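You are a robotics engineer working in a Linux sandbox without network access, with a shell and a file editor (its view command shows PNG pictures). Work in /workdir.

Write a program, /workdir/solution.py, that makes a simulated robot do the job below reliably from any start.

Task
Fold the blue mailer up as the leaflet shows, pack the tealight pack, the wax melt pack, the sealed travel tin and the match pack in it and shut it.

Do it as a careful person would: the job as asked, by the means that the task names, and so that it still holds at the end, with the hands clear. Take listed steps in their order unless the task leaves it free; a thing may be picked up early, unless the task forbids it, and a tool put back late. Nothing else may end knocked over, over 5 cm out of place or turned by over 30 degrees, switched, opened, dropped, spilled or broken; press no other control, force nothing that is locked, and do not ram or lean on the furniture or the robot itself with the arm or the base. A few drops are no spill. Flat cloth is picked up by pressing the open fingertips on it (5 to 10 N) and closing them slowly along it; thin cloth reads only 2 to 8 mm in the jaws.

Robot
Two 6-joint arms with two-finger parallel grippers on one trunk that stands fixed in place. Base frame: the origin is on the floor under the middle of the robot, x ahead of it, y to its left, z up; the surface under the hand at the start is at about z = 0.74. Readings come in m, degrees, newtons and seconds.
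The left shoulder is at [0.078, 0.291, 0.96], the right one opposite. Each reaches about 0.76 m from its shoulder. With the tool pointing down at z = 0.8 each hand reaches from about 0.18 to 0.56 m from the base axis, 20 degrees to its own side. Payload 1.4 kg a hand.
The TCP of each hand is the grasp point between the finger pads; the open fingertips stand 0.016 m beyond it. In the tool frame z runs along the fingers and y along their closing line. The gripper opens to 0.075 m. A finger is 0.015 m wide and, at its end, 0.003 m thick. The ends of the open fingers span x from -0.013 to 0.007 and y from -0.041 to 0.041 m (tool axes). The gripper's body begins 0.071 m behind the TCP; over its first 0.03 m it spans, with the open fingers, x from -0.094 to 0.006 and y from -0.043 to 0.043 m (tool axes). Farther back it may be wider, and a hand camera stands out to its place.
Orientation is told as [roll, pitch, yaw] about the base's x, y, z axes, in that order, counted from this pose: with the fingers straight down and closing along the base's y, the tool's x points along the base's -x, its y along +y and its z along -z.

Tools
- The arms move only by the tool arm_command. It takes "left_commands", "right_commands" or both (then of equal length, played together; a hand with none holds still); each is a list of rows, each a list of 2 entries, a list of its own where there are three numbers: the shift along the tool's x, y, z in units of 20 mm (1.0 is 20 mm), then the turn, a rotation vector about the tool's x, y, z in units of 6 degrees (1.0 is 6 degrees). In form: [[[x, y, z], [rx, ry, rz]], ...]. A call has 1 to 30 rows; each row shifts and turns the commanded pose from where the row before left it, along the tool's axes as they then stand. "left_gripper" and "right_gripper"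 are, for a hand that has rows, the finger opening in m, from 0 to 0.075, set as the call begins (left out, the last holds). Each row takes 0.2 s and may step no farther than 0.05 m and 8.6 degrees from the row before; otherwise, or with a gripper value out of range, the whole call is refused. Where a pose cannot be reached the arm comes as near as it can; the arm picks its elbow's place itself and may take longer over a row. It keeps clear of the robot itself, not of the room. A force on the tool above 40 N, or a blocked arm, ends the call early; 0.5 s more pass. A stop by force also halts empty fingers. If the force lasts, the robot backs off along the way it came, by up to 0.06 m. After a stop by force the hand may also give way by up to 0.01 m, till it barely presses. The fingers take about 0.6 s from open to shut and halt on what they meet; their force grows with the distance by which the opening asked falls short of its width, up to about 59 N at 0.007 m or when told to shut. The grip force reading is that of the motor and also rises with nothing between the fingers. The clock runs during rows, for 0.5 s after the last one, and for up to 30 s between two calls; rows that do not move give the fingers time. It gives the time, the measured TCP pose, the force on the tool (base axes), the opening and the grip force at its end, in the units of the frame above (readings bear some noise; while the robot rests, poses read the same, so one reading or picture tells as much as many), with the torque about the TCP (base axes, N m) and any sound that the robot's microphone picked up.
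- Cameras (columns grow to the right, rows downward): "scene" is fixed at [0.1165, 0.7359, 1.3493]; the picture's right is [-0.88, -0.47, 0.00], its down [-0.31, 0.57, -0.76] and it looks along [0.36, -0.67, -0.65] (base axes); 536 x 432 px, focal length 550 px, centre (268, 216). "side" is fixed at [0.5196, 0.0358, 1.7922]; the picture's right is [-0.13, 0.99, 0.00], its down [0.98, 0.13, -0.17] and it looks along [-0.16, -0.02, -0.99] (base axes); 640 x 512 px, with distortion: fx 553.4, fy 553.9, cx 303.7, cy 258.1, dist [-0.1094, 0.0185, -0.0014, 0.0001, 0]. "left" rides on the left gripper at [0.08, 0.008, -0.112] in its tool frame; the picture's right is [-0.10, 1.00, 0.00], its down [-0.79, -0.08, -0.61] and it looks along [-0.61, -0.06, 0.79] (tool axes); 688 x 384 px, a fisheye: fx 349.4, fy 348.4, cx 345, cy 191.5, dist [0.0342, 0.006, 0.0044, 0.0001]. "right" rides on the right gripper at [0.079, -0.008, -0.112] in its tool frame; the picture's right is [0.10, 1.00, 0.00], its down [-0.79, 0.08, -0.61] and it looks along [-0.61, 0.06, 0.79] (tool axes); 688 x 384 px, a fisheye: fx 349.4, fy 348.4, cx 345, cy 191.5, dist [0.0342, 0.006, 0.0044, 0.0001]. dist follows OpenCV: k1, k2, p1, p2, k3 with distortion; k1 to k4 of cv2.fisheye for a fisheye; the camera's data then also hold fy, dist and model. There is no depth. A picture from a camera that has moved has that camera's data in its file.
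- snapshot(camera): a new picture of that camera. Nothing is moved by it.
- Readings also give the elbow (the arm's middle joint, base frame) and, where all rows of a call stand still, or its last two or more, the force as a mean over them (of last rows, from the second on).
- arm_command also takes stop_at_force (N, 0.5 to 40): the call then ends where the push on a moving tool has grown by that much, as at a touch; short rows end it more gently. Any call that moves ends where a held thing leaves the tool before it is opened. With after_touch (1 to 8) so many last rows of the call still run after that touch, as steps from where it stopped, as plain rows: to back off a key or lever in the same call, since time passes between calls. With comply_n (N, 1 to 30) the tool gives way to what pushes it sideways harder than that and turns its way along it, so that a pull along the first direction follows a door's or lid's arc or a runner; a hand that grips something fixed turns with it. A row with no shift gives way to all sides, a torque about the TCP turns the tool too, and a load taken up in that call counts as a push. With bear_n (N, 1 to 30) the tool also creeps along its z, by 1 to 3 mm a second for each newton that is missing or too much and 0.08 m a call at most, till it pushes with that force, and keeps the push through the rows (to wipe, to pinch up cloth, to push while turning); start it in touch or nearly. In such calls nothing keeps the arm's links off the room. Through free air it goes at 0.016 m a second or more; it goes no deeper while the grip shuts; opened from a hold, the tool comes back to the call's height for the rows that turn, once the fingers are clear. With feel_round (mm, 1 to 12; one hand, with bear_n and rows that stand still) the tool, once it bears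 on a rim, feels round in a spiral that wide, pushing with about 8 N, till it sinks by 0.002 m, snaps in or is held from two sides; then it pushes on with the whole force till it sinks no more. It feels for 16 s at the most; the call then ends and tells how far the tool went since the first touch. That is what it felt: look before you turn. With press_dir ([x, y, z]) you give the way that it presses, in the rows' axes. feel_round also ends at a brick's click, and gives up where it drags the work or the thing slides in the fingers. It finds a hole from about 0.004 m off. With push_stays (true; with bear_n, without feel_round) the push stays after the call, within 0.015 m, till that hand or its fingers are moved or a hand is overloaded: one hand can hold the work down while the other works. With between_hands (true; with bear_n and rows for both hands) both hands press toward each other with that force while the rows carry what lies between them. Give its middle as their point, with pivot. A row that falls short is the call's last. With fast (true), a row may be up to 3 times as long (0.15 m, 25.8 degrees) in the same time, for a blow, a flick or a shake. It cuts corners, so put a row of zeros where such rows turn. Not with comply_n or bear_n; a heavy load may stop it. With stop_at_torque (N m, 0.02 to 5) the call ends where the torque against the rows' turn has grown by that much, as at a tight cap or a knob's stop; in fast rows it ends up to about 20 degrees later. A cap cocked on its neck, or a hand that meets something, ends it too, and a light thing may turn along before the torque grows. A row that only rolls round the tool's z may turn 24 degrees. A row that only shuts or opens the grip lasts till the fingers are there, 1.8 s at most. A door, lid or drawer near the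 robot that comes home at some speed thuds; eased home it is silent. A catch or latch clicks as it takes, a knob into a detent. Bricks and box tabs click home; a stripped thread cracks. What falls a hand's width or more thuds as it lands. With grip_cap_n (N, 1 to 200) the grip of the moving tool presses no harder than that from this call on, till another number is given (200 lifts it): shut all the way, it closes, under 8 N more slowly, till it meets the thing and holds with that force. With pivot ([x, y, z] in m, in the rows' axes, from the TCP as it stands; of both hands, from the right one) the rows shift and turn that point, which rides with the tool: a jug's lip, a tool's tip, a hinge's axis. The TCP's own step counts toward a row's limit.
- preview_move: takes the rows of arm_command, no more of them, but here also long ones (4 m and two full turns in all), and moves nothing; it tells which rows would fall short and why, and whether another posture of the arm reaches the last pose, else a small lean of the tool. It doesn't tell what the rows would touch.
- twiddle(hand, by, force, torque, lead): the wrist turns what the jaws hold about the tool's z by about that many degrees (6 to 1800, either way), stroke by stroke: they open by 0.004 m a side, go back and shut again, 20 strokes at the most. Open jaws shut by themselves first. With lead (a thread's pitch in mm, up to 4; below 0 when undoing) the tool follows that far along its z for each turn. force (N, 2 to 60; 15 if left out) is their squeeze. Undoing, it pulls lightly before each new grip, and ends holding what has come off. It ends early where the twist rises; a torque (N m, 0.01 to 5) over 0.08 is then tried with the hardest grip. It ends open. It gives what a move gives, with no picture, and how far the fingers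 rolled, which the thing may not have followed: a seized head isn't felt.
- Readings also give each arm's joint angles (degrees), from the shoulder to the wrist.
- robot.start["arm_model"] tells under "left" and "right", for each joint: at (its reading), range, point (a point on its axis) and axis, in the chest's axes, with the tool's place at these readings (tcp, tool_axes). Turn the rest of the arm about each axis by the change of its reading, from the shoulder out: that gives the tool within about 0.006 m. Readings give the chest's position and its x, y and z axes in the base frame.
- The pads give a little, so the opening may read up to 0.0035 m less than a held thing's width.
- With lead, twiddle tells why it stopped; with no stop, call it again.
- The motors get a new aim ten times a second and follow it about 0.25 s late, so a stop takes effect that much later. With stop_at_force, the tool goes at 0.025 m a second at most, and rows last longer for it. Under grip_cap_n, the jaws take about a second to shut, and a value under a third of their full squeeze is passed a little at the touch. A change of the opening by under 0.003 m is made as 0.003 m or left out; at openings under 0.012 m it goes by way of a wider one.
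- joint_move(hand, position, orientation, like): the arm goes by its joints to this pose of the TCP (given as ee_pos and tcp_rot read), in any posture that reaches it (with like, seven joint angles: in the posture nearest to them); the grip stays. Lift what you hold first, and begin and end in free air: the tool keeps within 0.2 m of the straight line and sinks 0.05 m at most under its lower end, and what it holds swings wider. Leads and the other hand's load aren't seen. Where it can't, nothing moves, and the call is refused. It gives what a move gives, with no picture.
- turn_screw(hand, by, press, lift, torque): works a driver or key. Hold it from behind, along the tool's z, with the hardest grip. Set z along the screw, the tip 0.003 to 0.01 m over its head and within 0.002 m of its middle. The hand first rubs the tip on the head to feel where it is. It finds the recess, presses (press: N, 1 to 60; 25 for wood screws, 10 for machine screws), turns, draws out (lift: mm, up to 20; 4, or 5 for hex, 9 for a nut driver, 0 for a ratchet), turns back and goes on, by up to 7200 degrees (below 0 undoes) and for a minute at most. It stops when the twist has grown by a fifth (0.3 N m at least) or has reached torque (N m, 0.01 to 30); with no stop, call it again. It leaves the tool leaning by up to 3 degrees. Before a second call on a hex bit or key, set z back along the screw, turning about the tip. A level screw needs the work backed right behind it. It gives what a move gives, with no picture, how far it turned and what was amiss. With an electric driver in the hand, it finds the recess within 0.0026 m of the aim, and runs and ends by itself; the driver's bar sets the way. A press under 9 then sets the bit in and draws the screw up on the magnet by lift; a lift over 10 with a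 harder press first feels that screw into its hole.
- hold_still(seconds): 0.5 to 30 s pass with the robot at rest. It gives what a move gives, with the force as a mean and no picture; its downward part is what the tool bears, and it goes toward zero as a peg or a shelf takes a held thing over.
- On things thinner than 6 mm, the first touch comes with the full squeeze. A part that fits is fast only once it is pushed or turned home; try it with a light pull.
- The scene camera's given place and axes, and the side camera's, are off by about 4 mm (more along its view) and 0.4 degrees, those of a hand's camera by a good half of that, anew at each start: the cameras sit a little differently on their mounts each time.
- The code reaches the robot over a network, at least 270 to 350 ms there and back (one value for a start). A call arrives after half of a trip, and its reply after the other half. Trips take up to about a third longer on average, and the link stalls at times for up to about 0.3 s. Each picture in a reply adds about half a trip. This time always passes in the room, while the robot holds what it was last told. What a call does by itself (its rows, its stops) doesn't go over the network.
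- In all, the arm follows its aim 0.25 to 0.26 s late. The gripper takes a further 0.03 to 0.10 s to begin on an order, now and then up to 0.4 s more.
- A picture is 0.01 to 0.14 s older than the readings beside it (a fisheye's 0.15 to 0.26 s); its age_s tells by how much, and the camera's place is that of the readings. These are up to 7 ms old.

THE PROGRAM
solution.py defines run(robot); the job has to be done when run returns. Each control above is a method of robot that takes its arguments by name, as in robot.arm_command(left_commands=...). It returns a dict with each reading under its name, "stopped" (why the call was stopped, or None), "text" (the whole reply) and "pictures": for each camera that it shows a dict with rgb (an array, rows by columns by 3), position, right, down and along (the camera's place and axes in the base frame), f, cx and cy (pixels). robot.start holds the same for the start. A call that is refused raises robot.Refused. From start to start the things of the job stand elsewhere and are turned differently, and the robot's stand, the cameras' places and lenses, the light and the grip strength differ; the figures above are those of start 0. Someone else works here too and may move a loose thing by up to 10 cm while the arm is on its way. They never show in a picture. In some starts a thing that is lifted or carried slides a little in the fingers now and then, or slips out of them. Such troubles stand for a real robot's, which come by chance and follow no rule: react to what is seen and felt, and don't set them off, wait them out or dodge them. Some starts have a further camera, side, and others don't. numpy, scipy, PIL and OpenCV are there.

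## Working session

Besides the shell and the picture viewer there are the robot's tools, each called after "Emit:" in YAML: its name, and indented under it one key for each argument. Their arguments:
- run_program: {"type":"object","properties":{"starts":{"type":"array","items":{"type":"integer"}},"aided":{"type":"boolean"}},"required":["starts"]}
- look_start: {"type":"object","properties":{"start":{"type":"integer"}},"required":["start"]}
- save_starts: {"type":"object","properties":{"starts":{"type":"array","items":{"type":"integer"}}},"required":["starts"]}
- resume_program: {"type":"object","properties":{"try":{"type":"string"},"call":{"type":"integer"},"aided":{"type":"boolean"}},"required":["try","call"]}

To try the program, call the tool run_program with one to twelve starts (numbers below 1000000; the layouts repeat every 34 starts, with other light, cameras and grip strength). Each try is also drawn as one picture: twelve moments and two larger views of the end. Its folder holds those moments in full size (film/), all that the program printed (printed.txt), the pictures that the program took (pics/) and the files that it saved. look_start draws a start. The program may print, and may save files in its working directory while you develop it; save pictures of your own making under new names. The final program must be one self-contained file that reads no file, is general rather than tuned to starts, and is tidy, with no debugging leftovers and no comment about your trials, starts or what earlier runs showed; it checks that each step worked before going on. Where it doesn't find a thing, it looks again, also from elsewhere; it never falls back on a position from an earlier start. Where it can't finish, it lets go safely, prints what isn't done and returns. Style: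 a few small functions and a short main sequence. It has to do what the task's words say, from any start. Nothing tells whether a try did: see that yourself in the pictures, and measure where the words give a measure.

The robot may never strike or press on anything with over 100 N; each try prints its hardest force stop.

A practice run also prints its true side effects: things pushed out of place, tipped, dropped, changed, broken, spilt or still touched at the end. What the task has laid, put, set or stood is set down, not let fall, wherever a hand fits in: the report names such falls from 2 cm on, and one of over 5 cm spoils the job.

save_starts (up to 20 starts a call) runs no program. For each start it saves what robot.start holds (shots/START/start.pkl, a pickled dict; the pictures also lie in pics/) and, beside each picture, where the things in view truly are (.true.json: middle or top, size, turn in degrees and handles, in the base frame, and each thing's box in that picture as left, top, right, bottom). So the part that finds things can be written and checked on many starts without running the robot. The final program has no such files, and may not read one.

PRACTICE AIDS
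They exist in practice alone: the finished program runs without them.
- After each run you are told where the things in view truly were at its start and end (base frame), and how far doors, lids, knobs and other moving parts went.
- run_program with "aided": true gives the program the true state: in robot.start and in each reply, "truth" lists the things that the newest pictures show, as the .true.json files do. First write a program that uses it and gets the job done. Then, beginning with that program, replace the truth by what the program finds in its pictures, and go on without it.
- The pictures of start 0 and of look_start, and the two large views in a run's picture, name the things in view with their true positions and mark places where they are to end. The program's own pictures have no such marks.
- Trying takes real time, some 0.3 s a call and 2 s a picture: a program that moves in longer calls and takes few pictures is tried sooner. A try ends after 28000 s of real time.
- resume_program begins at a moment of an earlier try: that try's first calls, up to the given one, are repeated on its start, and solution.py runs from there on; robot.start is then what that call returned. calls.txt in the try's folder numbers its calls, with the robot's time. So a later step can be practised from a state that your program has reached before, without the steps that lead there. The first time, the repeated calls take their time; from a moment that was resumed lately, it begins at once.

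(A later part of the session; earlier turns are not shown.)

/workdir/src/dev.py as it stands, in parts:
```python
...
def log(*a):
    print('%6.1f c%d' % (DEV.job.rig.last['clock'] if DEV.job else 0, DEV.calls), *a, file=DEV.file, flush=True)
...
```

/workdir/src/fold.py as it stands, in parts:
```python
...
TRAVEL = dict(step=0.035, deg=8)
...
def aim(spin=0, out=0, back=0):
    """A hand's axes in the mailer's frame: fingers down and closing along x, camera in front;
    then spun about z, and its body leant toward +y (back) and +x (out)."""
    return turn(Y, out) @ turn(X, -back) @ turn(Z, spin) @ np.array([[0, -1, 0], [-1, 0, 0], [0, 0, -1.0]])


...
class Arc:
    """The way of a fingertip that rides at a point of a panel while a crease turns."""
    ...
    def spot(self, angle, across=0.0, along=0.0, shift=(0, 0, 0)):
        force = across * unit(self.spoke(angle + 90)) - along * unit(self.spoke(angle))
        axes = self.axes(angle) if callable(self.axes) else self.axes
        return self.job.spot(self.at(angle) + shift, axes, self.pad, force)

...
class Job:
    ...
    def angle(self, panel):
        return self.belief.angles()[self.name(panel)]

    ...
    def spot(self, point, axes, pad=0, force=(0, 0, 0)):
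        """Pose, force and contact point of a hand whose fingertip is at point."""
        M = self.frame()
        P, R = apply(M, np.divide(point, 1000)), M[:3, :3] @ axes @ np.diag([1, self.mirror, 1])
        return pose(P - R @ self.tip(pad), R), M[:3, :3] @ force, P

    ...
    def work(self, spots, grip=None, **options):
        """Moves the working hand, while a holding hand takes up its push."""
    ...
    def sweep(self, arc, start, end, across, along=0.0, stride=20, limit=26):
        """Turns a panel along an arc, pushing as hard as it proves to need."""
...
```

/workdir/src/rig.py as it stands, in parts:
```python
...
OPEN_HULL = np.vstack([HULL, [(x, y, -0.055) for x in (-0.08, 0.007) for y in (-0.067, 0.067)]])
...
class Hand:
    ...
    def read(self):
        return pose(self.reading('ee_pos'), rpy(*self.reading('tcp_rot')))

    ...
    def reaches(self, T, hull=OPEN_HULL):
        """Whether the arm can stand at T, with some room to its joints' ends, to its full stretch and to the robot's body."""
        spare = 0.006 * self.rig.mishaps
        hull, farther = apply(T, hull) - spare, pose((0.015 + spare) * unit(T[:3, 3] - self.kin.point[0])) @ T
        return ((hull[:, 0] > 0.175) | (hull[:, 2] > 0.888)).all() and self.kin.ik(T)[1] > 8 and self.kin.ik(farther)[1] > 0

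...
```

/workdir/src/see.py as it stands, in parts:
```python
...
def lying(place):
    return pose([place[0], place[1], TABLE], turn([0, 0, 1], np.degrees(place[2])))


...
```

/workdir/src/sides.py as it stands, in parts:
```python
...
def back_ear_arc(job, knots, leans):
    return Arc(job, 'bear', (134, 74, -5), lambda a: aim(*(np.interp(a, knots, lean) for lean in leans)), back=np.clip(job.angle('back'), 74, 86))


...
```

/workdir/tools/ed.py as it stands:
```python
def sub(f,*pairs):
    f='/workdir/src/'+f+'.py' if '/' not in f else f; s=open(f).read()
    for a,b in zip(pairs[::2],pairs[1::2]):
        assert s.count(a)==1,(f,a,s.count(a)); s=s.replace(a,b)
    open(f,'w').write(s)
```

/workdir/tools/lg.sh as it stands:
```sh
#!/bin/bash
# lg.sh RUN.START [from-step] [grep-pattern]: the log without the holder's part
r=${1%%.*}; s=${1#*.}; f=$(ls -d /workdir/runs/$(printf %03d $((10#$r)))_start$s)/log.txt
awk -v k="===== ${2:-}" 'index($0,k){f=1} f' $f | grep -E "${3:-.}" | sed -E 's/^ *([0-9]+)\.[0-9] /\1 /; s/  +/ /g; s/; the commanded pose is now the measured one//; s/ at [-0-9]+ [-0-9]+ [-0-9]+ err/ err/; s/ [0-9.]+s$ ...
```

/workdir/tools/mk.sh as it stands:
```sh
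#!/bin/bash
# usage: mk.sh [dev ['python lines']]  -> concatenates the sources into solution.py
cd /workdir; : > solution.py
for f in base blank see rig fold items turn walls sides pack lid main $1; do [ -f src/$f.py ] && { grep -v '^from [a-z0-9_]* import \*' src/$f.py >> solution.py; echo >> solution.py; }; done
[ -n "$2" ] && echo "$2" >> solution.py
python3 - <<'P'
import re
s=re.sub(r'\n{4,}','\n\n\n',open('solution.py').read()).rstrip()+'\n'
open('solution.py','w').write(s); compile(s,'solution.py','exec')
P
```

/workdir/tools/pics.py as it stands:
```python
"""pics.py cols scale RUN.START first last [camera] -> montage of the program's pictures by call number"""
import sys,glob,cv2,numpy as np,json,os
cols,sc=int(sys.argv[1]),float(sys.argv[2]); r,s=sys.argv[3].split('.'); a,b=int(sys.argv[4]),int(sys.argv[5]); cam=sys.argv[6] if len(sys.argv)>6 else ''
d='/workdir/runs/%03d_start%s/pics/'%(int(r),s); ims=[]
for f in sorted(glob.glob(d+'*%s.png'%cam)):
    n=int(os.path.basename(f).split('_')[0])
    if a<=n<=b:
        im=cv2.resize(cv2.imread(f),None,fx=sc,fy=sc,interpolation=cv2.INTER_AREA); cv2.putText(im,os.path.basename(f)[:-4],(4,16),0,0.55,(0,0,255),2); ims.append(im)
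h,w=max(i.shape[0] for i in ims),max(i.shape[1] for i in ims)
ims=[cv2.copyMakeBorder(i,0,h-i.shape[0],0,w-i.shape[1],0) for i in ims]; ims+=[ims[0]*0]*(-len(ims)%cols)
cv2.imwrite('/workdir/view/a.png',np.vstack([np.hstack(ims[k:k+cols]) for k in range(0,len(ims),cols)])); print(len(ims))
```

```bash
cd /workdir; cat > tools/forces.py <<'E'
"""forces.py RUN... -> per step: the largest lags and forces at the end of calls"""
import glob,re,numpy as np,sys,collections
R=collections.defaultdict(list)
for r in sys.argv[1:]:
  for d in sorted(glob.glob('/workdir/runs/%03d_start*'%int(r))):
    try: L=open(d+'/log.txt').read().split('\n')
    except: continue
    for l in L:
        t=l.split()
        if len(t)<4 or '|' not in l or 'ITEM' in l: continue
        for m in re.findall(r'\| ([LR]) (\S+) (\S+) (\S+) e (\S+) (\S+) (\S+) F (\S+) (\S+) (\S+) w(\S+)',l):
            R[t[2]].append((np.linalg.norm(np.float32(m[7:10])),np.linalg.norm(np.float32(m[4:7])),d[15:17]+'.'+d.split('start')[1],t[1]))
for k,v in R.items():
    F=np.array([x[0] for x in v]); E=np.array([x[1] for x in v])
    print('%-34s n%4d F p95 %4.1f top %s | e p95 %4.1f top %s'%(k,len(v),np.percentile(F,95),' '.join('%.0f@%s%s'%(x[0],x[2],x[3]) for x in sorted(v)[::-1][:2]),np.percentile(E,95),' '.join('%.0f@%s%s'%(x[1],x[2],x[3]) for x in sorted(v,key=lambda x:-x[1])[:2])))
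E
python3 tools/forces.py 68 69 71 74 76
```

```text
survey/seek_mailer                 n  98 F p95  1.6 top 3@74.50c1 3@71.10c1 | e p95  4.2 top 6@68.15c1 6@69.15c1
survey/calibrate                   n 629 F p95  2.0 top 3@69.25c27 3@69.20c23 | e p95  5.4 top 9@69.7c25 9@68.7c25
seek_items/fly                     n 232 F p95  2.2 top 3@68.19c399 3@68.19c393 | e p95  4.4 top 7@74.45c33 7@74.50c37
come_over/fly                      n 364 F p95  2.2 top 7@68.2c354 6@68.15c353 | e p95  6.2 top 9@74.55c313 9@71.24c364
put_aside/pick                     n 282 F p95  2.1 top 4@68.11c423 3@68.11c424 | e p95  6.2 top 9@68.11c424 8@69.19c365
clear_table/put_aside              n 174 F p95  3.3 top 7@68.26c56 5@74.45c53 | e p95  7.5 top 10@68.26c52 9@71.14c45
put_aside/fly                      n 131 F p95  4.2 top 8@68.26c53 7@74.48c325 | e p95  7.2 top 10@69.27c371 9@69.27c63
put_aside/set_down                 n 129 F p95  5.4 top 10@68.7c373 9@68.3c329 | e p95  6.6 top 12@68.7c373 8@71.32c335
put_aside/ease_grip                n 129 F p95  3.1 top 9@68.7c374 6@74.48c327 | e p95  4.6 top 12@68.7c374 7@71.14c347
park/fly                           n 721 F p95  3.3 top 46@68.15c408 45@68.15c392 | e p95  6.0 top 55@68.15c408 54@68.15c360
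turn_blank/lead_blank              n 742 F p95  7.4 top 11@71.33c71 11@69.19c55 | e p95 22.6 top 55@71.33c71 43@69.27c76
raise_back/crack_lid               n 343 F p95 15.0 top 16@76.63c91 16@68.11c87 | e p95  9.7 top 36@68.17c104 12@69.22c52
hold/hover                         n 156 F p95  2.0 top 3@71.32c75 3@68.1c120 | e p95  6.5 top 8@74.47c52 7@68.26c86
crack_lid/hold                     n  49 F p95  9.7 top 10@76.63c90 10@71.33c92 | e p95  5.1 top 5@69.21c85 5@69.20c66
crack_lid/let_go                   n  49 F p95  2.5 top 3@68.1c116 3@69.1c124 | e p95  8.7 top 10@69.7c78 10@68.1c116
hold_base/hold                     n  50 F p95 10.2 top 11@69.25c96 10@76.63c102 | e p95  4.2 top 4@69.20c78 4@71.30c100
raise_back/swing_lid_up            n 294 F p95 10.8 top 11@76.63c104 11@68.11c100 | e p95  7.0 top 13@68.17c115 8@68.3c84
swing_lid_up/sweep                 n 198 F p95 11.3 top 12@68.11c102 12@74.49c91 | e p95  9.8 top 12@69.25c100 11@69.19c91
raise_back/push_back_wall          n 250 F p95  9.9 top 11@76.63c109 10@74.49c93 | e p95  6.6 top 11@68.9c81 10@68.2c93
push_back_wall/sweep               n1252 F p95 18.9 top 22@71.16c122 22@68.8c118 | e p95 10.6 top 15@76.63c115 14@68.9c87
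push_back_wall/let_go              n  50 F p95  2.9 top 6@68.1c147 4@68.8c121 | e p95  4.3 top 7@68.1c147 5@68.7c108
raise_front/slip_under_front       n 140 F p95  2.5 top 4@69.25c123 4@69.27c138 | e p95  6.0 top 20@69.25c123 8@69.1c162
raise_front/hold                   n  28 F p95 19.2 top 20@68.17c149 19@69.1c170 | e p95  5.7 top 6@68.26c137 6@69.1c170
raise_front/sweep                  n 534 F p95 23.1 top 24@69.1c199 24@68.26c138 | e p95  7.9 top 30@69.25c161 29@69.25c196
attempt/raise_front                n  50 F p95 18.6 top 19@69.1c208 19@68.26c148 | e p95  5.3 top 5@68.1c173 5@68.26c148
raise_front/let_go                 n  25 F p95  2.1 top 2@68.11c197 2@69.22c111 | e p95  7.3 top 8@69.22c111 7@68.19c136
pinch/hover                        n 226 F p95  1.8 top 3@68.26c204 3@68.2c261 | e p95  5.1 top 8@68.26c204 7@69.17c290
face_robot/pinch                   n 154 F p95  2.6 top 4@68.3c412 4@69.19c402 | e p95  6.5 top 8@71.30c161 7@68.3c412
face_robot/carry                   n  77 F p95  3.0 top 4@68.7c146 4@68.3c414 | e p95  7.1 top 8@68.15c146 8@68.2c146
face_robot/let_go                  n 231 F p95  3.0 top 4@68.7c147 4@68.7c148 | e p95  6.6 top 8@68.15c147 8@68.2c147
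hand_over/stand_by                 n 149 F p95  2.2 top 3@68.15c261 3@68.9c178 | e p95  5.1 top 7@71.10c190 6@68.15c261
hand_over/pinch                    n 298 F p95  3.2 top 4@69.28c220 4@68.2c265 | e p95  5.5 top 7@69.23c266 7@69.28c220
hand_over/bear                     n 149 F p95 12.9 top 14@69.28c222 13@71.0c274 | e p95  5.6 top 7@71.0c274 7@69.23c267
fold_ear/fetch_back_ear            n 396 F p95 12.6 top 14@69.28c223 14@69.28c227 | e p95  6.5 top 9@68.7c196 8@68.1c236
fetch_back_ear/sweep               n 608 F p95 13.8 top 18@71.10c202 15@71.24c172 | e p95  8.3 top 15@74.55c200 12@68.26c176
fold_ears/fold_ear                 n1170 F p95 14.1 top 31@76.63c192 16@68.7c179 | e p95 16.8 top 33@76.63c192 26@68.3c164
fold_ear/sweep                     n1012 F p95 13.6 top 15@71.24c186 15@71.24c187 | e p95  7.7 top 17@68.3c187 14@68.8c182
hand_over/let_go                   n 282 F p95  3.1 top 4@71.24c269 4@71.24c270 | e p95  6.1 top 9@71.31c277 8@74.40c270
fold_sides/carry                   n  95 F p95  3.8 top 6@68.2c294 5@74.53c293 | e p95  5.6 top 8@74.53c293 6@69.28c249
fold_sides/bear                    n  50 F p95 12.4 top 13@69.28c250 12@68.3c231 | e p95  5.3 top 7@69.28c250 5@68.1c261
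fold_sides/right_back              n 324 F p95 13.0 top 15@69.28c255 14@68.3c236 | e p95  5.4 top 9@74.52c239 7@68.19c227
fold_sides/roll_side               n 672 F p95 20.8 top 23@71.0c279 22@68.17c302 | e p95  7.3 top 78@68.17c398 76@68.17c366
roll_side/heel                     n  96 F p95  2.8 top 4@68.19c277 4@69.25c353 | e p95  8.3 top 9@69.7c274 9@71.33c296
roll_side/bear                     n  96 F p95 19.4 top 20@68.2c271 20@68.15c272 | e p95  6.2 top 9@69.27c268 6@71.10c277
fold_sides/curl_side               n 190 F p95 19.2 top 20@68.2c277 20@74.53c280 | e p95  5.8 top 21@69.17c271 18@69.17c440
fold_sides/latch_side              n2392 F p95 19.4 top 28@69.17c446 26@69.17c454 | e p95  7.0 top 35@69.17c273 25@69.17c272
fold_sides/let_go                  n 135 F p95  4.0 top 6@68.2c295 5@74.53c294 | e p95  5.9 top 8@74.53c294 7@71.31c315
pack_item/pick                     n 364 F p95  2.8 top 7@68.2c356 5@68.2c357 | e p95  6.2 top 13@68.9c319 12@74.55c307
pack_items/pack_item               n 536 F p95  3.6 top 6@74.45c306 5@68.19c354 | e p95  7.3 top 11@68.1c365 9@69.21c325
pack_item/fly                      n 179 F p95  2.9 top 5@68.15c339 4@74.45c305 | e p95  5.4 top 9@71.10c351 8@71.14c388
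pack_item/lower_into_mailer        n 714 F p95  2.4 top 5@74.53c357 5@74.53c349 | e p95  6.8 top 13@74.53c357 11@74.53c349
lower_into_mailer/set_down         n 177 F p95 10.5 top 12@69.25c463 11@68.11c453 | e p95 22.4 top 27@69.25c463 26@74.53c332
lower_into_mailer/ease_grip        n 177 F p95  6.6 top 8@68.26c405 7@68.2c398 | e p95 18.7 top 21@68.26c405 20@69.25c464
fold_flaps/clamp_lid               n 147 F p95  2.8 top 4@68.3c425 4@68.3c426 | e p95  6.2 top 8@69.1c463 8@71.10c406
clamp_lid/bear                     n  49 F p95  8.5 top 9@68.3c427 9@69.21c406 | e p95  5.9 top 7@71.30c414 7@71.10c407
fold_tuck/get_behind               n  56 F p95  8.7 top 9@68.3c428 9@68.3c432 | e p95  7.4 top 11@68.26c425 9@68.26c446
fold_tuck/sweep                    n 360 F p95 17.4 top 18@68.2c447 18@68.6c458 | e p95 31.5 top 55@68.1c609 48@68.1c462
fold_tuck/release                  n  40 F p95  9.9 top 10@68.1c465 10@68.1c466 | e p95 27.6 top 29@68.1c555 28@68.1c465
fold_wing/get_behind               n  68 F p95  9.6 top 10@68.1c470 10@68.1c474 | e p95 77.7 top 80@68.8c480 80@68.7c467
fold_wing/sweep                    n1374 F p95  9.3 top 13@71.24c455 13@71.24c456 | e p95 10.3 top 82@68.8c488 81@68.8c483
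fold_till/fold_wing                n  34 F p95  8.2 top 9@68.11c505 9@68.1c483 | e p95 78.5 top 82@68.8c489 81@68.7c480
fold_wing/release                  n  68 F p95  8.5 top 9@68.1c484 9@68.1c485 | e p95 79.7 top 82@68.8c490 82@68.8c491
push_back_wall/fly                 n   1 F p95  0.2 top 0@68.11c123 | e p95  1.0 top 1@68.11c123
pack_item/put_aside                n  88 F p95  3.1 top 7@68.9c354 6@68.7c325 | e p95  9.2 top 13@71.14c344 12@69.27c370
fold_flaps/take_tuck               n 244 F p95  7.8 top 12@68.7c461 8@69.21c431 | e p95  6.5 top 10@68.8c471 9@68.7c462
take_tuck/bear                     n   8 F p95  9.5 top 10@68.3c516 9@68.2c510 | e p95 78.5 top 79@68.7c466 77@68.8c475
fold_flaps/let_tuck_go             n 126 F p95  6.4 top 9@71.29c464 8@71.29c465 | e p95  6.7 top 11@68.11c536 11@68.8c495
shut_lid/bring_lid_down            n1121 F p95 10.7 top 24@68.11c556 23@68.11c555 | e p95 13.5 top 59@68.11c556 53@68.11c555
steady/hover                       n  46 F p95  4.2 top 7@74.44c460 5@71.10c464 | e p95  4.2 top 5@74.52c470 5@74.50c466
bring_lid_down/steady              n  46 F p95 11.7 top 13@68.11c544 12@71.31c477 | e p95 10.2 top 11@71.16c483 11@74.47c430
shut_lid/press_lid                 n 140 F p95 12.6 top 20@69.22c512 20@69.22c494 | e p95 17.3 top 60@68.6c570 21@74.40c510
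bring_lid_down/open_lid            n   6 F p95 11.1 top 11@68.7c542 11@68.7c544 | e p95 11.3 top 12@68.7c544 9@68.7c542
fold_flaps/fold_wing               n 680 F p95  9.1 top 14@71.29c458 14@71.29c460 | e p95  6.4 top 11@69.22c440 10@69.7c474
fold_flaps/twist_tuck              n 136 F p95  7.0 top 8@74.48c438 8@71.29c437 | e p95 12.7 top 15@74.45c437 15@74.52c441
fold_flaps/change_hands            n  68 F p95  2.2 top 3@71.16c454 2@74.54c434 | e p95  8.6 top 10@69.15c440 9@74.40c441
change_hands/bear                  n  34 F p95 10.5 top 13@71.29c443 11@71.24c443 | e p95  5.2 top 5@71.10c439 5@71.29c443
fold_sides/raise_side              n  12 F p95 13.8 top 14@69.17c309 14@69.17c439 | e p95  5.5 top 7@69.17c370 4@69.17c308
fold_sides/ease_wing               n  72 F p95 11.5 top 12@71.30c254 12@71.30c253 | e p95  5.0 top 6@71.29c242 5@69.25c347
shut_lid/fly                       n   4 F p95  1.8 top 2@74.40c509 1@69.22c510 | e p95  4.3 top 4@74.40c509 4@69.22c528
raise_front/push_front_wall        n 104 F p95 18.8 top 19@71.30c151 19@71.14c142 | e p95  6.4 top 7@71.29c139 7@74.45c136
push_front_wall/slip_under_front   n 112 F p95  3.2 top 5@71.18c181 4@71.18c207 | e p95  6.2 top 13@71.14c123 7@71.31c121
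push_front_wall/hold               n  24 F p95 19.4 top 20@71.10c123 19@71.30c141 | e p95  7.3 top 8@74.47c105 7@74.45c125
push_front_wall/sweep              n 512 F p95 23.5 top 25@71.30c142 25@71.14c133 | e p95  7.3 top 9@74.47c106 9@76.63c145
push_front_wall/let_go             n  24 F p95  2.2 top 2@71.10c135 2@74.50c151 | e p95  7.3 top 8@74.46c127 7@71.10c135
attempt/put_back                   n   1 F p95  2.6 top 3@74.53c358 | e p95  8.7 top 9@74.53c358
put_back/fly                       n   1 F p95  0.6 top 1@74.53c359 | e p95  2.4 top 2@74.53c359
put_back/set_down                  n   1 F p95  3.9 top 4@74.53c360 | e p95  5.0 top 5@74.53c360
put_back/ease_grip                 n   1 F p95  1.5 top 2@74.53c361 | e p95  4.5 top 4@74.53c361
```

```bash
cd /workdir; sed -n 36,75p runs/075_start61/calls.txt | tr '\n' ';'; ls runs/075_start61/pics/*.png | sed 's/.*pics\///' | tr '\n' ' ' | cut -c280-700; python3 tools/pics.py 3 0.72 75.61 44 90
```

```text
36 58.0 s arm_command;37 59.5 s arm_command;38 62.8 s arm_command;39 65.3 s arm_command;40 66.9 s arm_command;41 68.6 s arm_command;42 70.3 s arm_command;43 70.6 s snapshot;44 73.0 s arm_command;45 75.6 s arm_command;46 75.9 s snapshot;47 78.4 s arm_command;48 82.7 s arm_command;49 84.1 s arm_command;50 85.8 s arm_command;51 88.3 s arm_command;52 90.0 s arm_command;53 91.6 s arm_command;54 93.3 s arm_command;55 93.7 s snapshot;56 95.8 s arm_command;57 99.5 s arm_command;58 99.9 s snapshot;59 102.2 s arm_command;60 106.6 s arm_command;61 108.1 s arm_command;62 109.8 s arm_command;63 112.8 s arm_command;64 113.9 s arm_command;65 115.0 s joint_move;66 118.1 s arm_command;67 119.2 s joint_move;68 119.6 s snapshot;69 120.1 s snapshot;70 120.6 s snapshot;71 121.2 s snapshot;72 123.5 s arm_command;73 126.7 s arm_command;74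 127.1 s snapshot;75 127.6 s snapshot;t.png 042_right.png 054_right.png 058_left.png 069_left.png 074_left.png 087_left.png 088_right.png 089_scene.png 090_side.png 093_left.png 095_right.png 096_scene.png 102_left.png 103_right.png 104_scene.png 106_left.png 107_right.png 108_scene.png 115_left.png 116_right.png 117_scene.png 120_left.png 121_right.png 122_scene.png 129_left.png 130_right.png 131_scene.png 133_left.png 134_right.png 135_scene.png 165_lef
9
```

View /workdir/view/a.png

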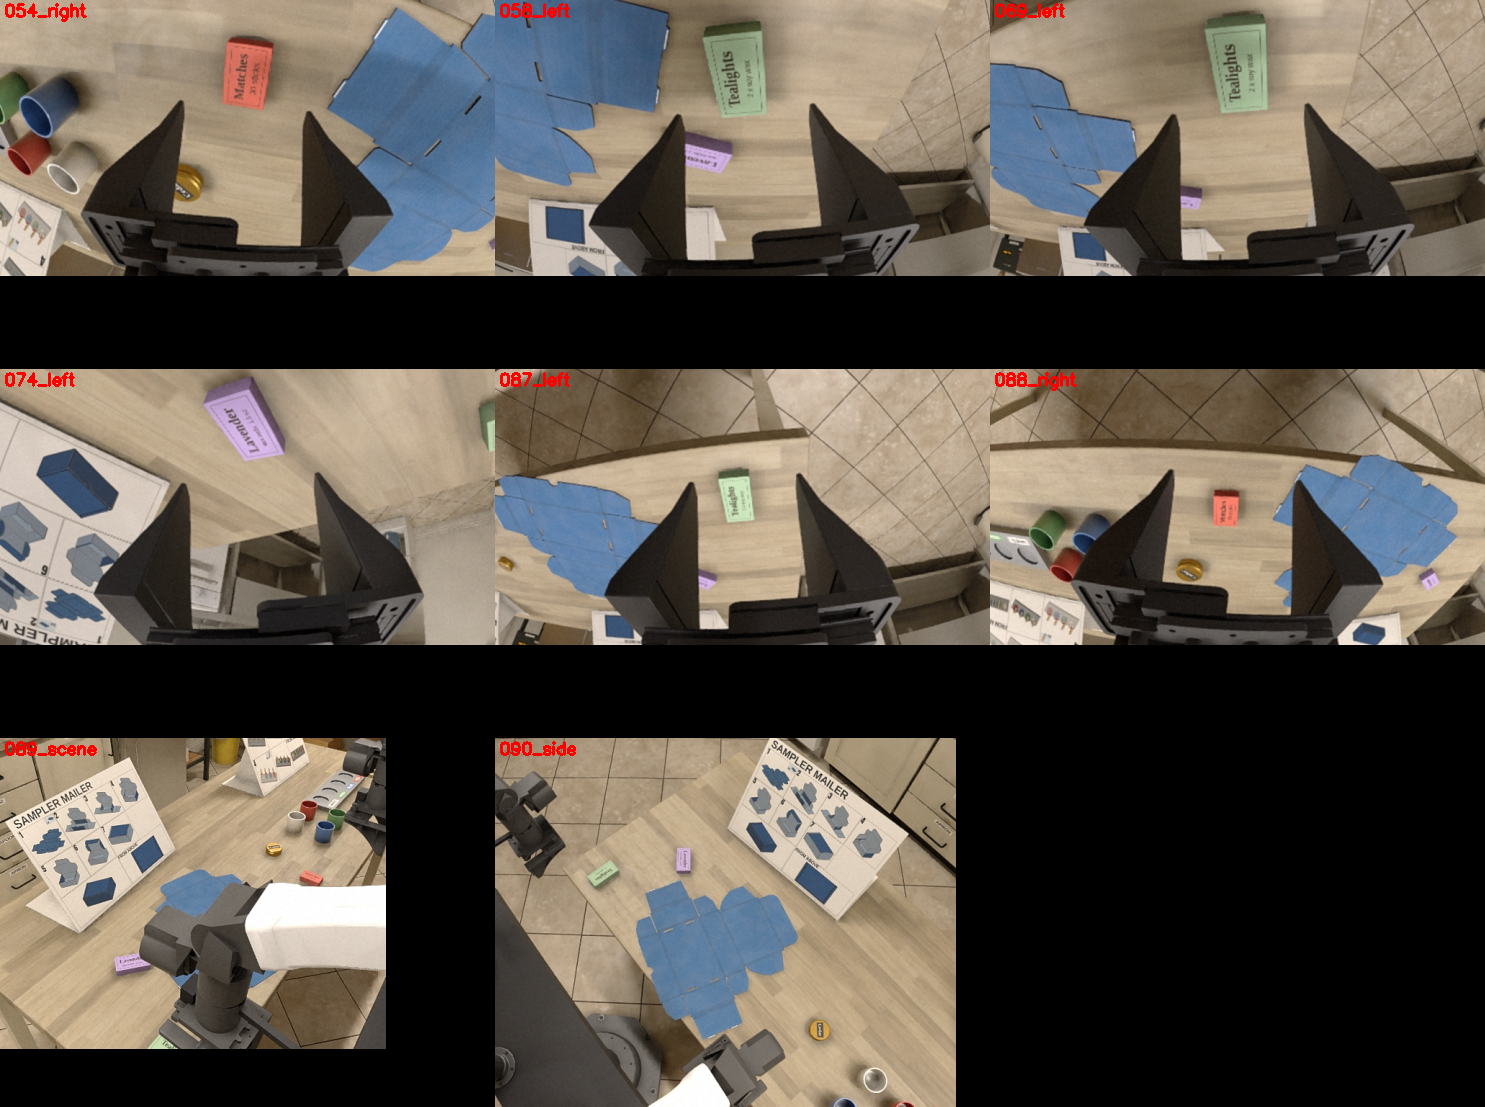

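```bash
cd /workdir; cat tools/ed.py; python3 - <<'E'
import sys; sys.path.insert(0,'/workdir/tools')
from ed import sub
sub('sides',"""        arc, start, end = Arc(job, ear, (132, -72, -5), aim(90, 32, 0)), -25, 158
""","""        arc, start, end, wide = Arc(job, ear, (132, -72, -5), aim(90, 32, 0)), np.clip(job.angle(ear) - 16, -40, -25), 158, 25
""","""((105, 100, 92), (43, 38, 35), (-30, -28, -20))), 28, 170
    job.work([arc.spot(start, shift=(50, 0, 45)), arc.spot(start)], grip=0, **TRAVEL)
    job.sweep(arc, start, 145, 1.2, stride=60)
""","""((105, 100, 92), (43, 38, 35), (-30, -28, -20))), 28, 170, 0
    job.work([arc.spot(start, shift=(50, -wide, 45)), arc.spot(start)], grip=0, **TRAVEL)
    job.sweep(arc, start, 145, 1.2, stride=62)
""","        arc, start, end = back_ear_arc(","        arc, start, end, wide = back_ear_arc(")
E
grep -n -A16 "^def fold_ear(" src/sides.py; tools/mk.sh dev 'DEV.retry=True; DEV.stop="fold_ears"'
```

```text
def sub(f,*pairs):
    f='/workdir/src/'+f+'.py' if '/' not in f else f; s=open(f).read()
    for a,b in zip(pairs[::2],pairs[1::2]):
        assert s.count(a)==1,(f,a,s.count(a)); s=s.replace(a,b)
    open(f,'w').write(s)
35:def fold_ear(job, ear):
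36-    if ear == 'fear':
37-        arc, start, end, wide = Arc(job, ear, (132, -72, -5), aim(90, 32, 0)), np.clip(job.angle(ear) - 16, -40, -25), 158, 25
38-    else:
39-        fetch_back_ear(job)
40-        arc, start, end, wide = back_ear_arc(job, (35, 70, 110), ((105, 100, 92), (43, 38, 35), (-30, -28, -20))), 28, 170, 0
41-    job.work([arc.spot(start, shift=(50, -wide, 45)), arc.spot(start)], grip=0, **TRAVEL)
42-    job.sweep(arc, start, 145, 1.2, stride=62)
43-    job.work([arc.spot(end, 2.5)], step=0.008)
44-    job.rig.pause(2.5)
45-    job.work([arc.spot(a) for a in (120, 90, 60)] + [arc.spot(60, shift=(45, 0, 50))], step=0.02)
46-    job.expect(42, **{ear: 85})
47-    job.doubt(6 if ear == 'bear' else 0, 'back')
48-    job.look()
49-
50-
51-def fold_ears(job):
```

Emit:
run_program:
  starts: [63,61,66]
  aided: true

```text
start 63: the program ran to its end; ended at 418 s after 230 calls; force stops 0; side effects: sampler box front is still touched; picture: runs/077_start63/film.png
truly, at the start (base frame, m): blue mailer middle [0.316, 0.024, 0.741], turned -106.0 degrees; tealight pack middle [0.594, 0.351, 0.749], turned -153.0 degrees; blue mailer inside top [0.32, 0.022, 0.743], turned -106.0 degrees; wax melt pack middle [0.469, 0.274, 0.749], turned -169.0 degrees; sealed travel tin middle [0.406, -0.231, 0.75], turned -178.0 degrees; match pack middle [0.39, -0.353, 0.748], turned 70.0 degrees; blue mailer right outer wall middle [0.282, -0.094, 0.741], turned to -0.0 degrees (shut 90.0, open 0.0); blue mailer right wall top middle [0.273, -0.125, 0.741], turned to 0.0 degrees (shut 90.0, open 0.0); blue mailer right back ear middle [0.367, -0.112, 0.741], turned to 0.0 degrees (shut 90.0, open 0.0); blue mailer right inner wall middle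 [0.264, -0.156, 0.741], turned to 0.0 degrees (shut 90.0, open 0.0); blue mailer right front ear middle [0.2, -0.064, 0.741], turned to -0.0 degrees (shut 90.0, open 0.0); blue mailer right lid wing middle [0.456, -0.125, 0.741], turned to 0.0 degrees (shut 90.0, open 0.0); blue mailer back wall middle [0.401, -0.001, 0.741], turned to -0.0 degrees (shut 90.0, open 0.0); blue mailer front wall middle [0.232, 0.048, 0.741], turned to 0.0 degrees (shut 90.0, open 0.0); blue mailer lid middle [0.484, -0.025, 0.741], turned to -0.0 degrees (shut 90.0, open 0.0); blue mailer left back ear middle [0.432, 0.111, 0.741], turned to 0.0 degrees (shut 90.0, open 0.0)
truly, at the end (base frame, m): blue mailer middle [0.403, -0.004, 0.742], turned -90.0 degrees; tealight pack middle [0.594, 0.351, 0.749], turned -153.0 degrees; blue mailer inside top [0.407, -0.004, 0.743], turned -90.0 degrees; wax melt pack middle [0.43, 0.332, 0.749], turned -180.0 degrees; sealed travel tin middle [0.49, -0.332, 0.75], turned -177.0 degrees; match pack middle [0.39, -0.353, 0.748], turned 70.0 degrees; blue mailer left front ear middle [0.37, 0.083, 0.769], turned to 96.0 degrees (shut 90.0, open 0.0); blue mailer front wall middle [0.344, -0.004, 0.77], turned to 89.9 degrees (shut 90.0, open 0.0); blue mailer right wall top middle [0.402, -0.159, 0.742], turned to 0.1 degrees (shut 90.0, open 0.0); blue mailer right inner wall middle [0.402, -0.191, 0.742], turned to -0.0 degrees (shut 90.0, open 0.0); blue mailer right outer wall middle [0.402, -0.127, 0.742], turned to 0.1 degrees (shut 90.0, open 0.0); blue mailer right front ear middle [0.369, -0.092, 0.769], turned to 95.5 degrees (shut 90.0, open 0.0); blue mailer left outer wall middle [0.403, 0.118, 0.742], turned to 0.3 degrees (shut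 90.0, open 0.0); blue mailer left back ear middle [0.448, 0.081, 0.777], turned to 98.4 degrees (shut 90.0, open 0.0); blue mailer right back ear middle [0.447, -0.09, 0.777], turned to 99.1 degrees (shut 90.0, open 0.0); blue mailer left wall top middle [0.404, 0.151, 0.742], turned to 0.0 degrees (shut 90.0, open 0.0)
truly, parts that move: blue mailer right outer wall turns from 90 (shut) to 0 (open) degrees: -0 at the start, -0.1 to 0.9 on the way, 0.1 at the end; blue mailer right wall top turns from 90 (shut) to 0 (open) degrees: 0 at the start, 0 to 0.1 on the way, 0.1 at the end; blue mailer right back ear turns from 90 (shut) to 0 (open) degrees: 0 at the start, -28.2 to 172 on the way, 99.1 at the end; blue mailer right inner wall turns from 90 (shut) to 0 (open) degrees: 0 at the start, 0 to 0 on the way, -0 at the end; blue mailer right front ear turns from 90 (shut) to 0 (open) degrees: -0 at the start, -36.6 to 166.4 on the way, 95.5 at the end; blue mailer right lid wing turns from 90 (shut) to 0 (open) degrees: 0 at the start, 0 to 0 on the way, 0 at the end; blue mailer back wall turns from 90 (shut) to 0 (open) degrees: -0 at the start, -0 to 147 on the way, 68.7 at the end; blue mailer front wall turns from 90 (shut) to 0 (open) degrees: 0 at the start, 0 to 149.2 on the way, 89.9 at the end
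END 414.3

start 61: the program ran to its end; ended at 502 s after 267 calls; force stops 0; side effects: sampler box front is still touched; picture: runs/077_start61/film.png
truly, at the start (base frame, m): blue mailer middle [0.465, -0.037, 0.741], turned -107.0 degrees; tealight pack middle [0.529, 0.236, 0.749], turned -172.0 degrees; blue mailer inside top [0.469, -0.038, 0.743], turned -107.0 degrees; wax melt pack middle [0.635, 0.189, 0.749], turned -111.0 degrees; sealed travel tin middle [0.582, -0.395, 0.75], turned -132.0 degrees; match pack middle [0.583, -0.275, 0.748], turned -89.0 degrees; blue mailer left front ear middle [0.417, 0.099, 0.741], turned to -0.0 degrees (shut 90.0, open 0.0); blue mailer front wall middle [0.382, -0.011, 0.741], turned to 0.0 degrees (shut 90.0, open 0.0); blue mailer left outer wall middle [0.502, 0.08, 0.741], turned to -0.0 degrees (shut 90.0, open 0.0); blue mailer right front ear middle [0.348, -0.122, 0.741], turned to -0.0 degrees (shut 90.0, open 0.0); blue mailer left wall top middle [0.512, 0.111, 0.741], turned to 0.0 degrees (shut 90.0, open 0.0); blue mailer left inner wall middle [0.521, 0.141, 0.741], turned to 0.0 degrees (shut 90.0, open 0.0); blue mailer right outer wall middle [0.429, -0.154, 0.741], turned to -0.0 degrees (shut 90.0, open 0.0); blue mailer left back ear middle [0.583, 0.048, 0.741], turned to 0.0 degrees (shut 90.0, open 0.0); blue votive cup middle [0.49, -0.56, 0.766], turned -90.0 degrees; blue mailer back wall middle [0.549, -0.064, 0.741], turned to -0.0 degrees (shut 90.0, open 0.0)
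truly, at the end (base frame, m): blue mailer middle [0.404, -0.001, 0.742], turned -90.0 degrees; tealight pack middle [0.421, 0.306, 0.749], turned -180.0 degrees; blue mailer inside top [0.408, -0.001, 0.743], turned -90.0 degrees; wax melt pack middle [0.635, 0.189, 0.749], turned -111.0 degrees; sealed travel tin middle [0.582, -0.395, 0.75], turned -132.0 degrees; match pack middle [0.429, -0.333, 0.748], turned -179.0 degrees; blue mailer left front ear middle [0.372, 0.086, 0.769], turned to 96.0 degrees (shut 90.0, open 0.0); blue mailer front wall middle [0.345, 0.0, 0.77], turned to 90.3 degrees (shut 90.0, open 0.0); blue mailer right inner wall middle [0.402, -0.188, 0.742], turned to -0.0 degrees (shut 90.0, open 0.0); blue mailer right wall top middle [0.403, -0.156, 0.742], turned to -0.0 degrees (shut 90.0, open 0.0); blue mailer right outer wall middle [0.403, -0.123, 0.742], turned to 0.1 degrees (shut 90.0, open 0.0); blue mailer right front ear middle [0.37, -0.088, 0.769], turned to 95.8 degrees (shut 90.0, open 0.0); blue mailer left outer wall middle [0.405, 0.122, 0.742], turned to 0.1 degrees (shut 90.0, open 0.0); blue mailer left back ear middle [0.448, 0.085, 0.776], turned to 98.9 degrees (shut 90.0, open 0.0); blue mailer right back ear middle [0.447, -0.087, 0.776], turned to 98.9 degrees (shut 90.0, open 0.0); blue mailer left wall top middle [0.405, 0.154, 0.742], turned to -0.0 degrees (shut 90.0, open 0.0)
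truly, parts that move: blue mailer left front ear turns from 90 (shut) to 0 (open) degrees: -0 at the start, -25.1 to 166.9 on the way, 96 at the end; blue mailer front wall turns from 90 (shut) to 0 (open) degrees: 0 at the start, 0 to 145.6 on the way, 90.3 at the end; blue mailer left outer wall turns from 90 (shut) to 0 (open) degrees: -0 at the start, -0 to 0.8 on the way, 0.1 at the end; blue mailer right front ear turns from 90 (shut) to 0 (open) degrees: -0 at the start, -25.1 to 166 on the way, 95.8 at the end; blue mailer left wall top turns from 90 (shut) to 0 (open) degrees: 0 at the start, 0 to 0 on the way, -0 at the end; blue mailer left inner wall turns from 90 (shut) to 0 (open) degrees: 0 at the start, 0 to 0 on the way, -0 at the end; blue mailer right outer wall turns from 90 (shut) to 0 (open) degrees: -0 at the start, -0.7 to 0.2 on the way, 0.1 at the end; blue mailer left back ear turns from 90 (shut) to 0 (open) degrees: 0 at the start, -39.8 to 172 on the way, 98.9 at the end
retry at 102 c58: the left hand cannot reach that far
END 498.1

start 66: the program ran to its end; ended at 403 s after 217 calls; force stops 0; side effects: sampler box front is still touched; picture: runs/077_start66/film.png
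truly, at the start (base frame, m): blue mailer middle [0.421, 0.066, 0.741], turned -76.0 degrees; tealight pack middle [0.407, 0.35, 0.749], turned 8.0 degrees; blue mailer inside top [0.425, 0.067, 0.743], turned -76.0 degrees; wax melt pack middle [0.667, 0.337, 0.749], turned -18.0 degrees; sealed travel tin middle [0.644, -0.296, 0.75], turned -88.0 degrees; match pack middle [0.588, -0.167, 0.748], turned -105.0 degrees; blue votive cup middle [0.44, -0.51, 0.766], turned -90.0 degrees; green votive cup middle [0.44, -0.61, 0.766], turned -90.0 degrees; blue mailer left front ear middle [0.309, 0.158, 0.741], turned to -0.0 degrees (shut 90.0, open 0.0); white votive cup middle [0.54, -0.51, 0.766], turned -90.0 degrees; blue mailer left outer wall middle [0.391, 0.185, 0.741], turned to -0.0 degrees (shut 90.0, open 0.0); blue mailer left wall top middle [0.383, 0.217, 0.741], turned to 0.0 degrees (shut 90.0, open 0.0); blue mailer left inner wall middle [0.376, 0.247, 0.741], turned to 0.0 degrees (shut 90.0, open 0.0); blue mailer front wall middle [0.336, 0.045, 0.741], turned to 0.0 degrees (shut 90.0, open 0.0); red votive cup middle [0.54, -0.61, 0.766], turned -90.0 degrees; blue mailer left back ear middle [0.477, 0.2, 0.741], turned to 0.0 degrees (shut 90.0, open 0.0)
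truly, at the end (base frame, m): blue mailer middle [0.409, 0.003, 0.741], turned -90.0 degrees; tealight pack middle [0.407, 0.35, 0.749], turned 8.0 degrees; blue mailer inside top [0.413, 0.003, 0.743], turned -90.0 degrees; wax melt pack middle [0.667, 0.337, 0.749], turned -18.0 degrees; sealed travel tin middle [0.644, -0.296, 0.75], turned -88.0 degrees; match pack middle [0.425, -0.298, 0.748], turned -180.0 degrees; blue mailer right front ear middle [0.377, -0.084, 0.769], turned to 95.9 degrees (shut 90.0, open 0.0); blue mailer front wall middle [0.351, 0.003, 0.77], turned to 90.1 degrees (shut 90.0, open 0.0); blue mailer left wall top middle [0.408, 0.158, 0.742], turned to -0.0 degrees (shut 90.0, open 0.0); blue mailer left inner wall middle [0.408, 0.19, 0.742], turned to 0.0 degrees (shut 90.0, open 0.0); blue mailer left outer wall middle [0.409, 0.126, 0.742], turned to 0.0 degrees (shut 90.0, open 0.0); blue mailer left front ear middle [0.376, 0.09, 0.769], turned to 95.7 degrees (shut 90.0, open 0.0); blue mailer right outer wall middle [0.41, -0.119, 0.742], turned to 0.2 degrees (shut 90.0, open 0.0); blue mailer right back ear middle [0.453, -0.083, 0.776], turned to 97.6 degrees (shut 90.0, open 0.0); blue mailer left back ear middle [0.452, 0.089, 0.776], turned to 98.7 degrees (shut 90.0, open 0.0); blue mailer right wall top middle [0.411, -0.152, 0.742], turned to 0.0 degrees (shut 90.0, open 0.0)
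truly, parts that move: blue mailer left front ear turns from 90 (shut) to 0 (open) degrees: -0 at the start, -31.9 to 166.2 on the way, 95.7 at the end; blue mailer left outer wall turns from 90 (shut) to 0 (open) degrees: -0 at the start, -0 to 0.9 on the way, 0 at the end; blue mailer left wall top turns from 90 (shut) to 0 (open) degrees: 0 at the start, 0 to 0 on the way, -0 at the end; blue mailer left inner wall turns from 90 (shut) to 0 (open) degrees: 0 at the start, 0 to 0 on the way, 0 at the end; blue mailer front wall turns from 90 (shut) to 0 (open) degrees: 0 at the start, 0 to 148.1 on the way, 90.1 at the end; blue mailer left back ear turns from 90 (shut) to 0 (open) degrees: 0 at the start, -29.6 to 172 on the way, 98.7 at the end; blue mailer right front ear turns from 90 (shut) to 0 (open) degrees: -0 at the start, -31.9 to 166.2 on the way, 95.9 at the end; blue mailer right inner wall turns from 90 (shut) to 0 (open) degrees: 0 at the start, 0 to 0 on the way, -0 at the end
END 399.5
```

```bash
cd /workdir; for s in 63 61 66; do W=200 tools/lg.sh 77.$s fold_ears | grep -B2 -E "felt fear (2|3)[0-9]>" | grep -v "^--" | cut -c1-150; done; W=200 tools/lg.sh 77.61 lay_out | sed -n 18,60p
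```

```text
327 c183 fold_ear | L 123 -89 17 e 2 -2 1 F -0.7 0.7 -2.3 w0.0 | R -51 -61 28 e -1 1 3 F 0.6 0.4 -11.9 w2.0
330 c184 sweep | L 127 -45 16 e -3 -1 2 F 0.1 1.2 -0.7 w0.0 | R -51 -61 28 e -1 0 3 F 0.9 0.0 -13.3 w2.0
330 c184 felt fear 28>28.0 T1.1
397 c218 fold_ear | L -50 -60 28 e 0 -1 3 F 0.2 0.4 -11.6 w2.0 | R 124 -87 16 e 2 -0 1 F -0.1 0.4 -1.2 w0.0
401 c219 sweep | L -50 -60 28 e -0 -1 3 F 0.4 -0.2 -12.8 w2.0 | R 126 -44 17 e -3 0 3 F -0.4 1.3 -1.4 w0.0
401 c219 felt fear 29>30.7 T1.4
409 c219 fold_ear | L 127 -86 18 e 2 -4 2 F -0.5 0.4 -2.4 w0.0 | R -50 -59 25 e -1 4 0 F 0.1 -0.2 -9.8 w2.2
412 c220 sweep | L 124 -41 18 e -4 -3 4 F -0.7 1.7 -2.6 w0.0 | R -50 -60 26 e -1 3 1 F 0.6 -0.4 -11.4 w2.2
412 c220 felt fear 36>34.8 T2.0
481 c255 fold_ear | L -50 -58 27 e -1 2 2 F 0.5 -0.1 -11.7 w2.2 | R 128 -84 16 e 3 -2 0 F -0.1 0.2 -1.1 w0.0
484 c256 sweep | L -50 -58 27 e -1 2 2 F 0.6 -0.8 -12.6 w2.2 | R 128 -37 15 e -0 2 2 F -0.6 1.5 -1.5 w0.0
484 c256 felt fear 36>37.5 T1.6
310 c169 fold_ear | L -51 -59 25 e -1 0 -0 F -0.4 0.5 -9.8 w2.2 | R 124 -87 17 e 1 -2 1 F -0.6 0.4 -1.7 w0.0
314 c170 sweep | L -49 -60 24 e 1 -1 -1 F -0.3 0.1 -10.7 w2.2 | R 125 -40 17 e -4 1 4 F -1.0 1.5 -1.9 w0.0
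314 c170 felt fear 32>35.7 T1.9
383 c205 fold_ear | L 126 -84 16 e 3 0 1 F -0.1 0.2 -1.1 w0.0 | R -50 -58 27 e -1 4 2 F 1.0 0.1 -11.6 w2.2
386 c206 sweep | L 125 -41 16 e -4 0 3 F -0.0 1.3 -1.1 w0.0 | R -50 -59 27 e -1 3 2 F 1.2 -0.6 -12.5 w2.2
386 c206 felt fear 33>35.0 T1.3
87 c50 fly | L -317 -142 41 e -1 -2 -4 F 0.4 -0.3 2.1 w40.9
89 c51 set_down | L -314 -144 4 e 1 -4 -1 F 0.1 0.2 -2.3 w40.9
91 c52 ease_grip | L -316 -143 4 e -0 -3 -1 F 0.2 0.1 0.5 w49.8
92 c53 put_aside | L -311 -157 71 e 0 -2 -3 F 0.2 0.0 1.3 w49.8
94 c55 #21 ITEM put_aside | tealig 423 306 -0 err 2 0 -0 | wax me unseen (in view at [0.635, 0.189, 0.749])
97 c56 fly | L -292 -289 172 e 2 1 -3 F -0.2 0.0 2.6 w75.0
101 c57 fly | L -246 73 79 e -1 2 7 F -0.8 0.6 -1.0 w75.0
101 c58 #22 ITEM come_over | wax me 638 186 69 err 3 -3 0
101 c58 !! WITHDRAW the left hand cannot reach that far
101 c59 #23 PEEK failed err 2 -2 -1
105 c62 !! withdraw left hand out of reach, approached as far as the arm can: row 8 (row 8: joint 4 at its end (1 is at the shoulder); short by 0.009 m and 0.0 degrees)
109 c63 fly | R 334 -88 174 e -0 3 -1 F -0.3 -0.1 0.1 w75.0
109 c63 joint_move
114 c65 fly | L -293 -295 176 e 1 -4 1 F 0.2 0.1 0.3 w75.0
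114 c65 joint_move
115 c70 #27 LOOK regain n1007 ag0.96 err 2 -2 -1
119 c71 fly | L -295 -292 175 e 0 -2 -0 F -0.1 0.1 0.5 w75.0 | R 335 -91 175 e 0 -0 0 F -0.1 0.0 -0.4 w75.0
123 c72 lead_blank | L -159 -72 61 e 0 1 1 F -0.1 0.1 -0.4 w0.0 | R 97 239 64 e 2 -1 4 F -0.3 0.4 -1.2 w0.0
123 c75 #30 LOOK lead_blank n574 ag0.98 err 2 -2 -0
129 c76 lead_blank | L -151 -65 -0 e -1 -1 -0 F 2.1 2.8 -4.0 w0.0 | R 92 235 1 e 8 4 1 F -3.0 -3.2 -4.1 w0.0
132 c77 lead_blank | L -160 -53 0 e 21 -9 0 F -2.0 3.9 -4.6 w0.0 | R 113 168 3 e -17 -0 3 F 0.2 -2.9 -3.9 w0.0
135 c78 lead_blank | L -176 -26 0 e 22 -3 0 F -0.8 3.1 -4.3 w0.0 | R 143 88 2 e -19 0 2 F 0.1 -2.4 -4.0 w0.0
137 c79 lead_blank | L -175 -24 0 e 25 -20 0 F 0.0 4.3 -6.2 w0.0 | R 155 3 3 e -21 8 3 F -0.6 -1.7 -4.7 w0.0
140 c80 lead_blank | L -213 -5 53 e 1 -2 -7 F 0.2 -0.4 2.1 w0.0 | R 189 -12 57 e -0 -4 -3 F 0.1 0.0 1.4 w0.0
140 c83 #33 LOOK lead_blank n633 ag0.98 err 2 2 -0
144 c84 lead_blank | L -158 -75 57 e 2 -1 -3 F 0.6 -0.5 1.2 w0.0 | R 95 241 60 e -0 2 0 F 0.2 0.2 0.2 w0.0
144 c87 #36 LOOK lead_blank n652 ag0.98 err 2 2 -0
150 c88 lead_blank | L -154 -69 2 e -4 -5 2 F 2.1 2.8 -4.5 w0.0 | R 87 230 0 e 3 -1 0 F -2.3 -2.2 -4.0 w0.0
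153 c89 lead_blank | L -183 -60 1 e -8 2 1 F 2.0 1.5 -2.7 w0.0 | R 129 159 2 e -1 1 2 F -1.7 -3.2 -4.7 w0.0
155 c90 lead_blank | L -189 -59 1 e -5 1 1 F 1.6 1.8 -3.2 w0.0 | R 147 119 2 e -2 4 2 F -2.0 -3.8 -4.9 w0.0
157 c91 lead_blank | L -195 -68 56 e 2 -3 -4 F 0.4 0.3 0.8 w0.0 | R 164 119 57 e 1 0 -3 F -0.0 -0.8 1.8 w0.0
157 c94 #39 LOOK lead_blank n705 ag0.98 err 1 3 -0
157 c94 ===== raise_back
162 c95 crack_lid | R 0 280 55 e 0 -1 1 F -0.1 -0.3 -0.4 w28.0
166 c96 hover | L -1 98 71 e -1 -2 -3 F -0.0 -0.2 0.8 w0.0
166 c99 #42 LOOK hover n687 ag1.00 err 1 2 -0
171 c100 hold | L -0 98 6 e -0 -2 2 F -0.1 0.4 -9.5 w0.0
175 c101 crack_lid | L 1 98 6 e 1 -2 2 F -0.3 3.5 -14.7 w0.0 | R 2 272 4 e 2 3 1 F -0.1 -7.6 -3.5 w28.6
179 c102 crack_lid | L 1 97 6 e 1 -3 2 F -0.2 3.3 -14.5 w0.0 | R 3 251 86 e 3 7 -7 F -0.5 -7.2 -0.2 w28.6
183 c103 crack_lid | L 0 98 6 e 0 -2 2 F -0.1 0.2 -9.4 w0.0 | R -0 293 35 e -0 0 -3 F 0.1 -0.1 1.2 w28.0
185 c104 let_go | L 2 97 31 e 2 -3 -3 F 0.1 0.2 0.3 w0.0
185 c107 #45 LOOK crack_lid n655 ag1.00 err 1 2 0 lid=9(9)
190 c108 hover | L 3 -22 38 e 3 2 4 F 0.0 1.3 -0.5 w0.0
```

```bash
cd /workdir; python3 - <<'E'
import sys; sys.path.insert(0,'/workdir/tools')
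from ed import sub
sub('rig',"    def reaches(self, T, hull=OPEN_HULL):","    def reaches(self, T, hull=OPEN_HULL, spare=0.0):",
"        spare = 0.006 * self.rig.mishaps\n        hull, farther","        spare += 0.006 * self.rig.mishaps\n        hull, farther")
sub('items',"""        if np.linalg.norm(change[:2]) < 0.012 and abs(change[2]) < 0.15:
            return lying(before + change) @ np.linalg.inv(lying(before)) @ grasp[0], grasp[1]
""","""        T = lying(before + change) @ np.linalg.inv(lying(before)) @ grasp[0]
        if np.linalg.norm(change[:2]) < 0.012 and abs(change[2]) < 0.15 and job.rig.hands[side].reaches(T, spare=-0.007):
            return T, grasp[1]
""")
E
grep -n -B3 -A8 "def reaches" src/rig.py; tools/mk.sh dev 'DEV.retry=True'
```

```text
127-            raise Failed('the %s hand cannot reach that far' % self.name)
128-        return q
129-
130:    def reaches(self, T, hull=OPEN_HULL, spare=0.0):
131-        """Whether the arm can stand at T, with some room to its joints' ends, to its full stretch and to the robot's body."""
132-        spare += 0.006 * self.rig.mishaps
133-        hull, farther = apply(T, hull) - spare, pose((0.015 + spare) * unit(T[:3, 3] - self.kin.point[0])) @ T
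134-        return ((hull[:, 0] > 0.175) | (hull[:, 2] > 0.888)).all() and self.kin.ik(T)[1] > 8 and self.kin.ik(farther)[1] > 0
135-
136-    def bent(self, read):
137-        q = self.solve(read)
138-        return q + FLEX * (q - self.solve(self.cmd))
```

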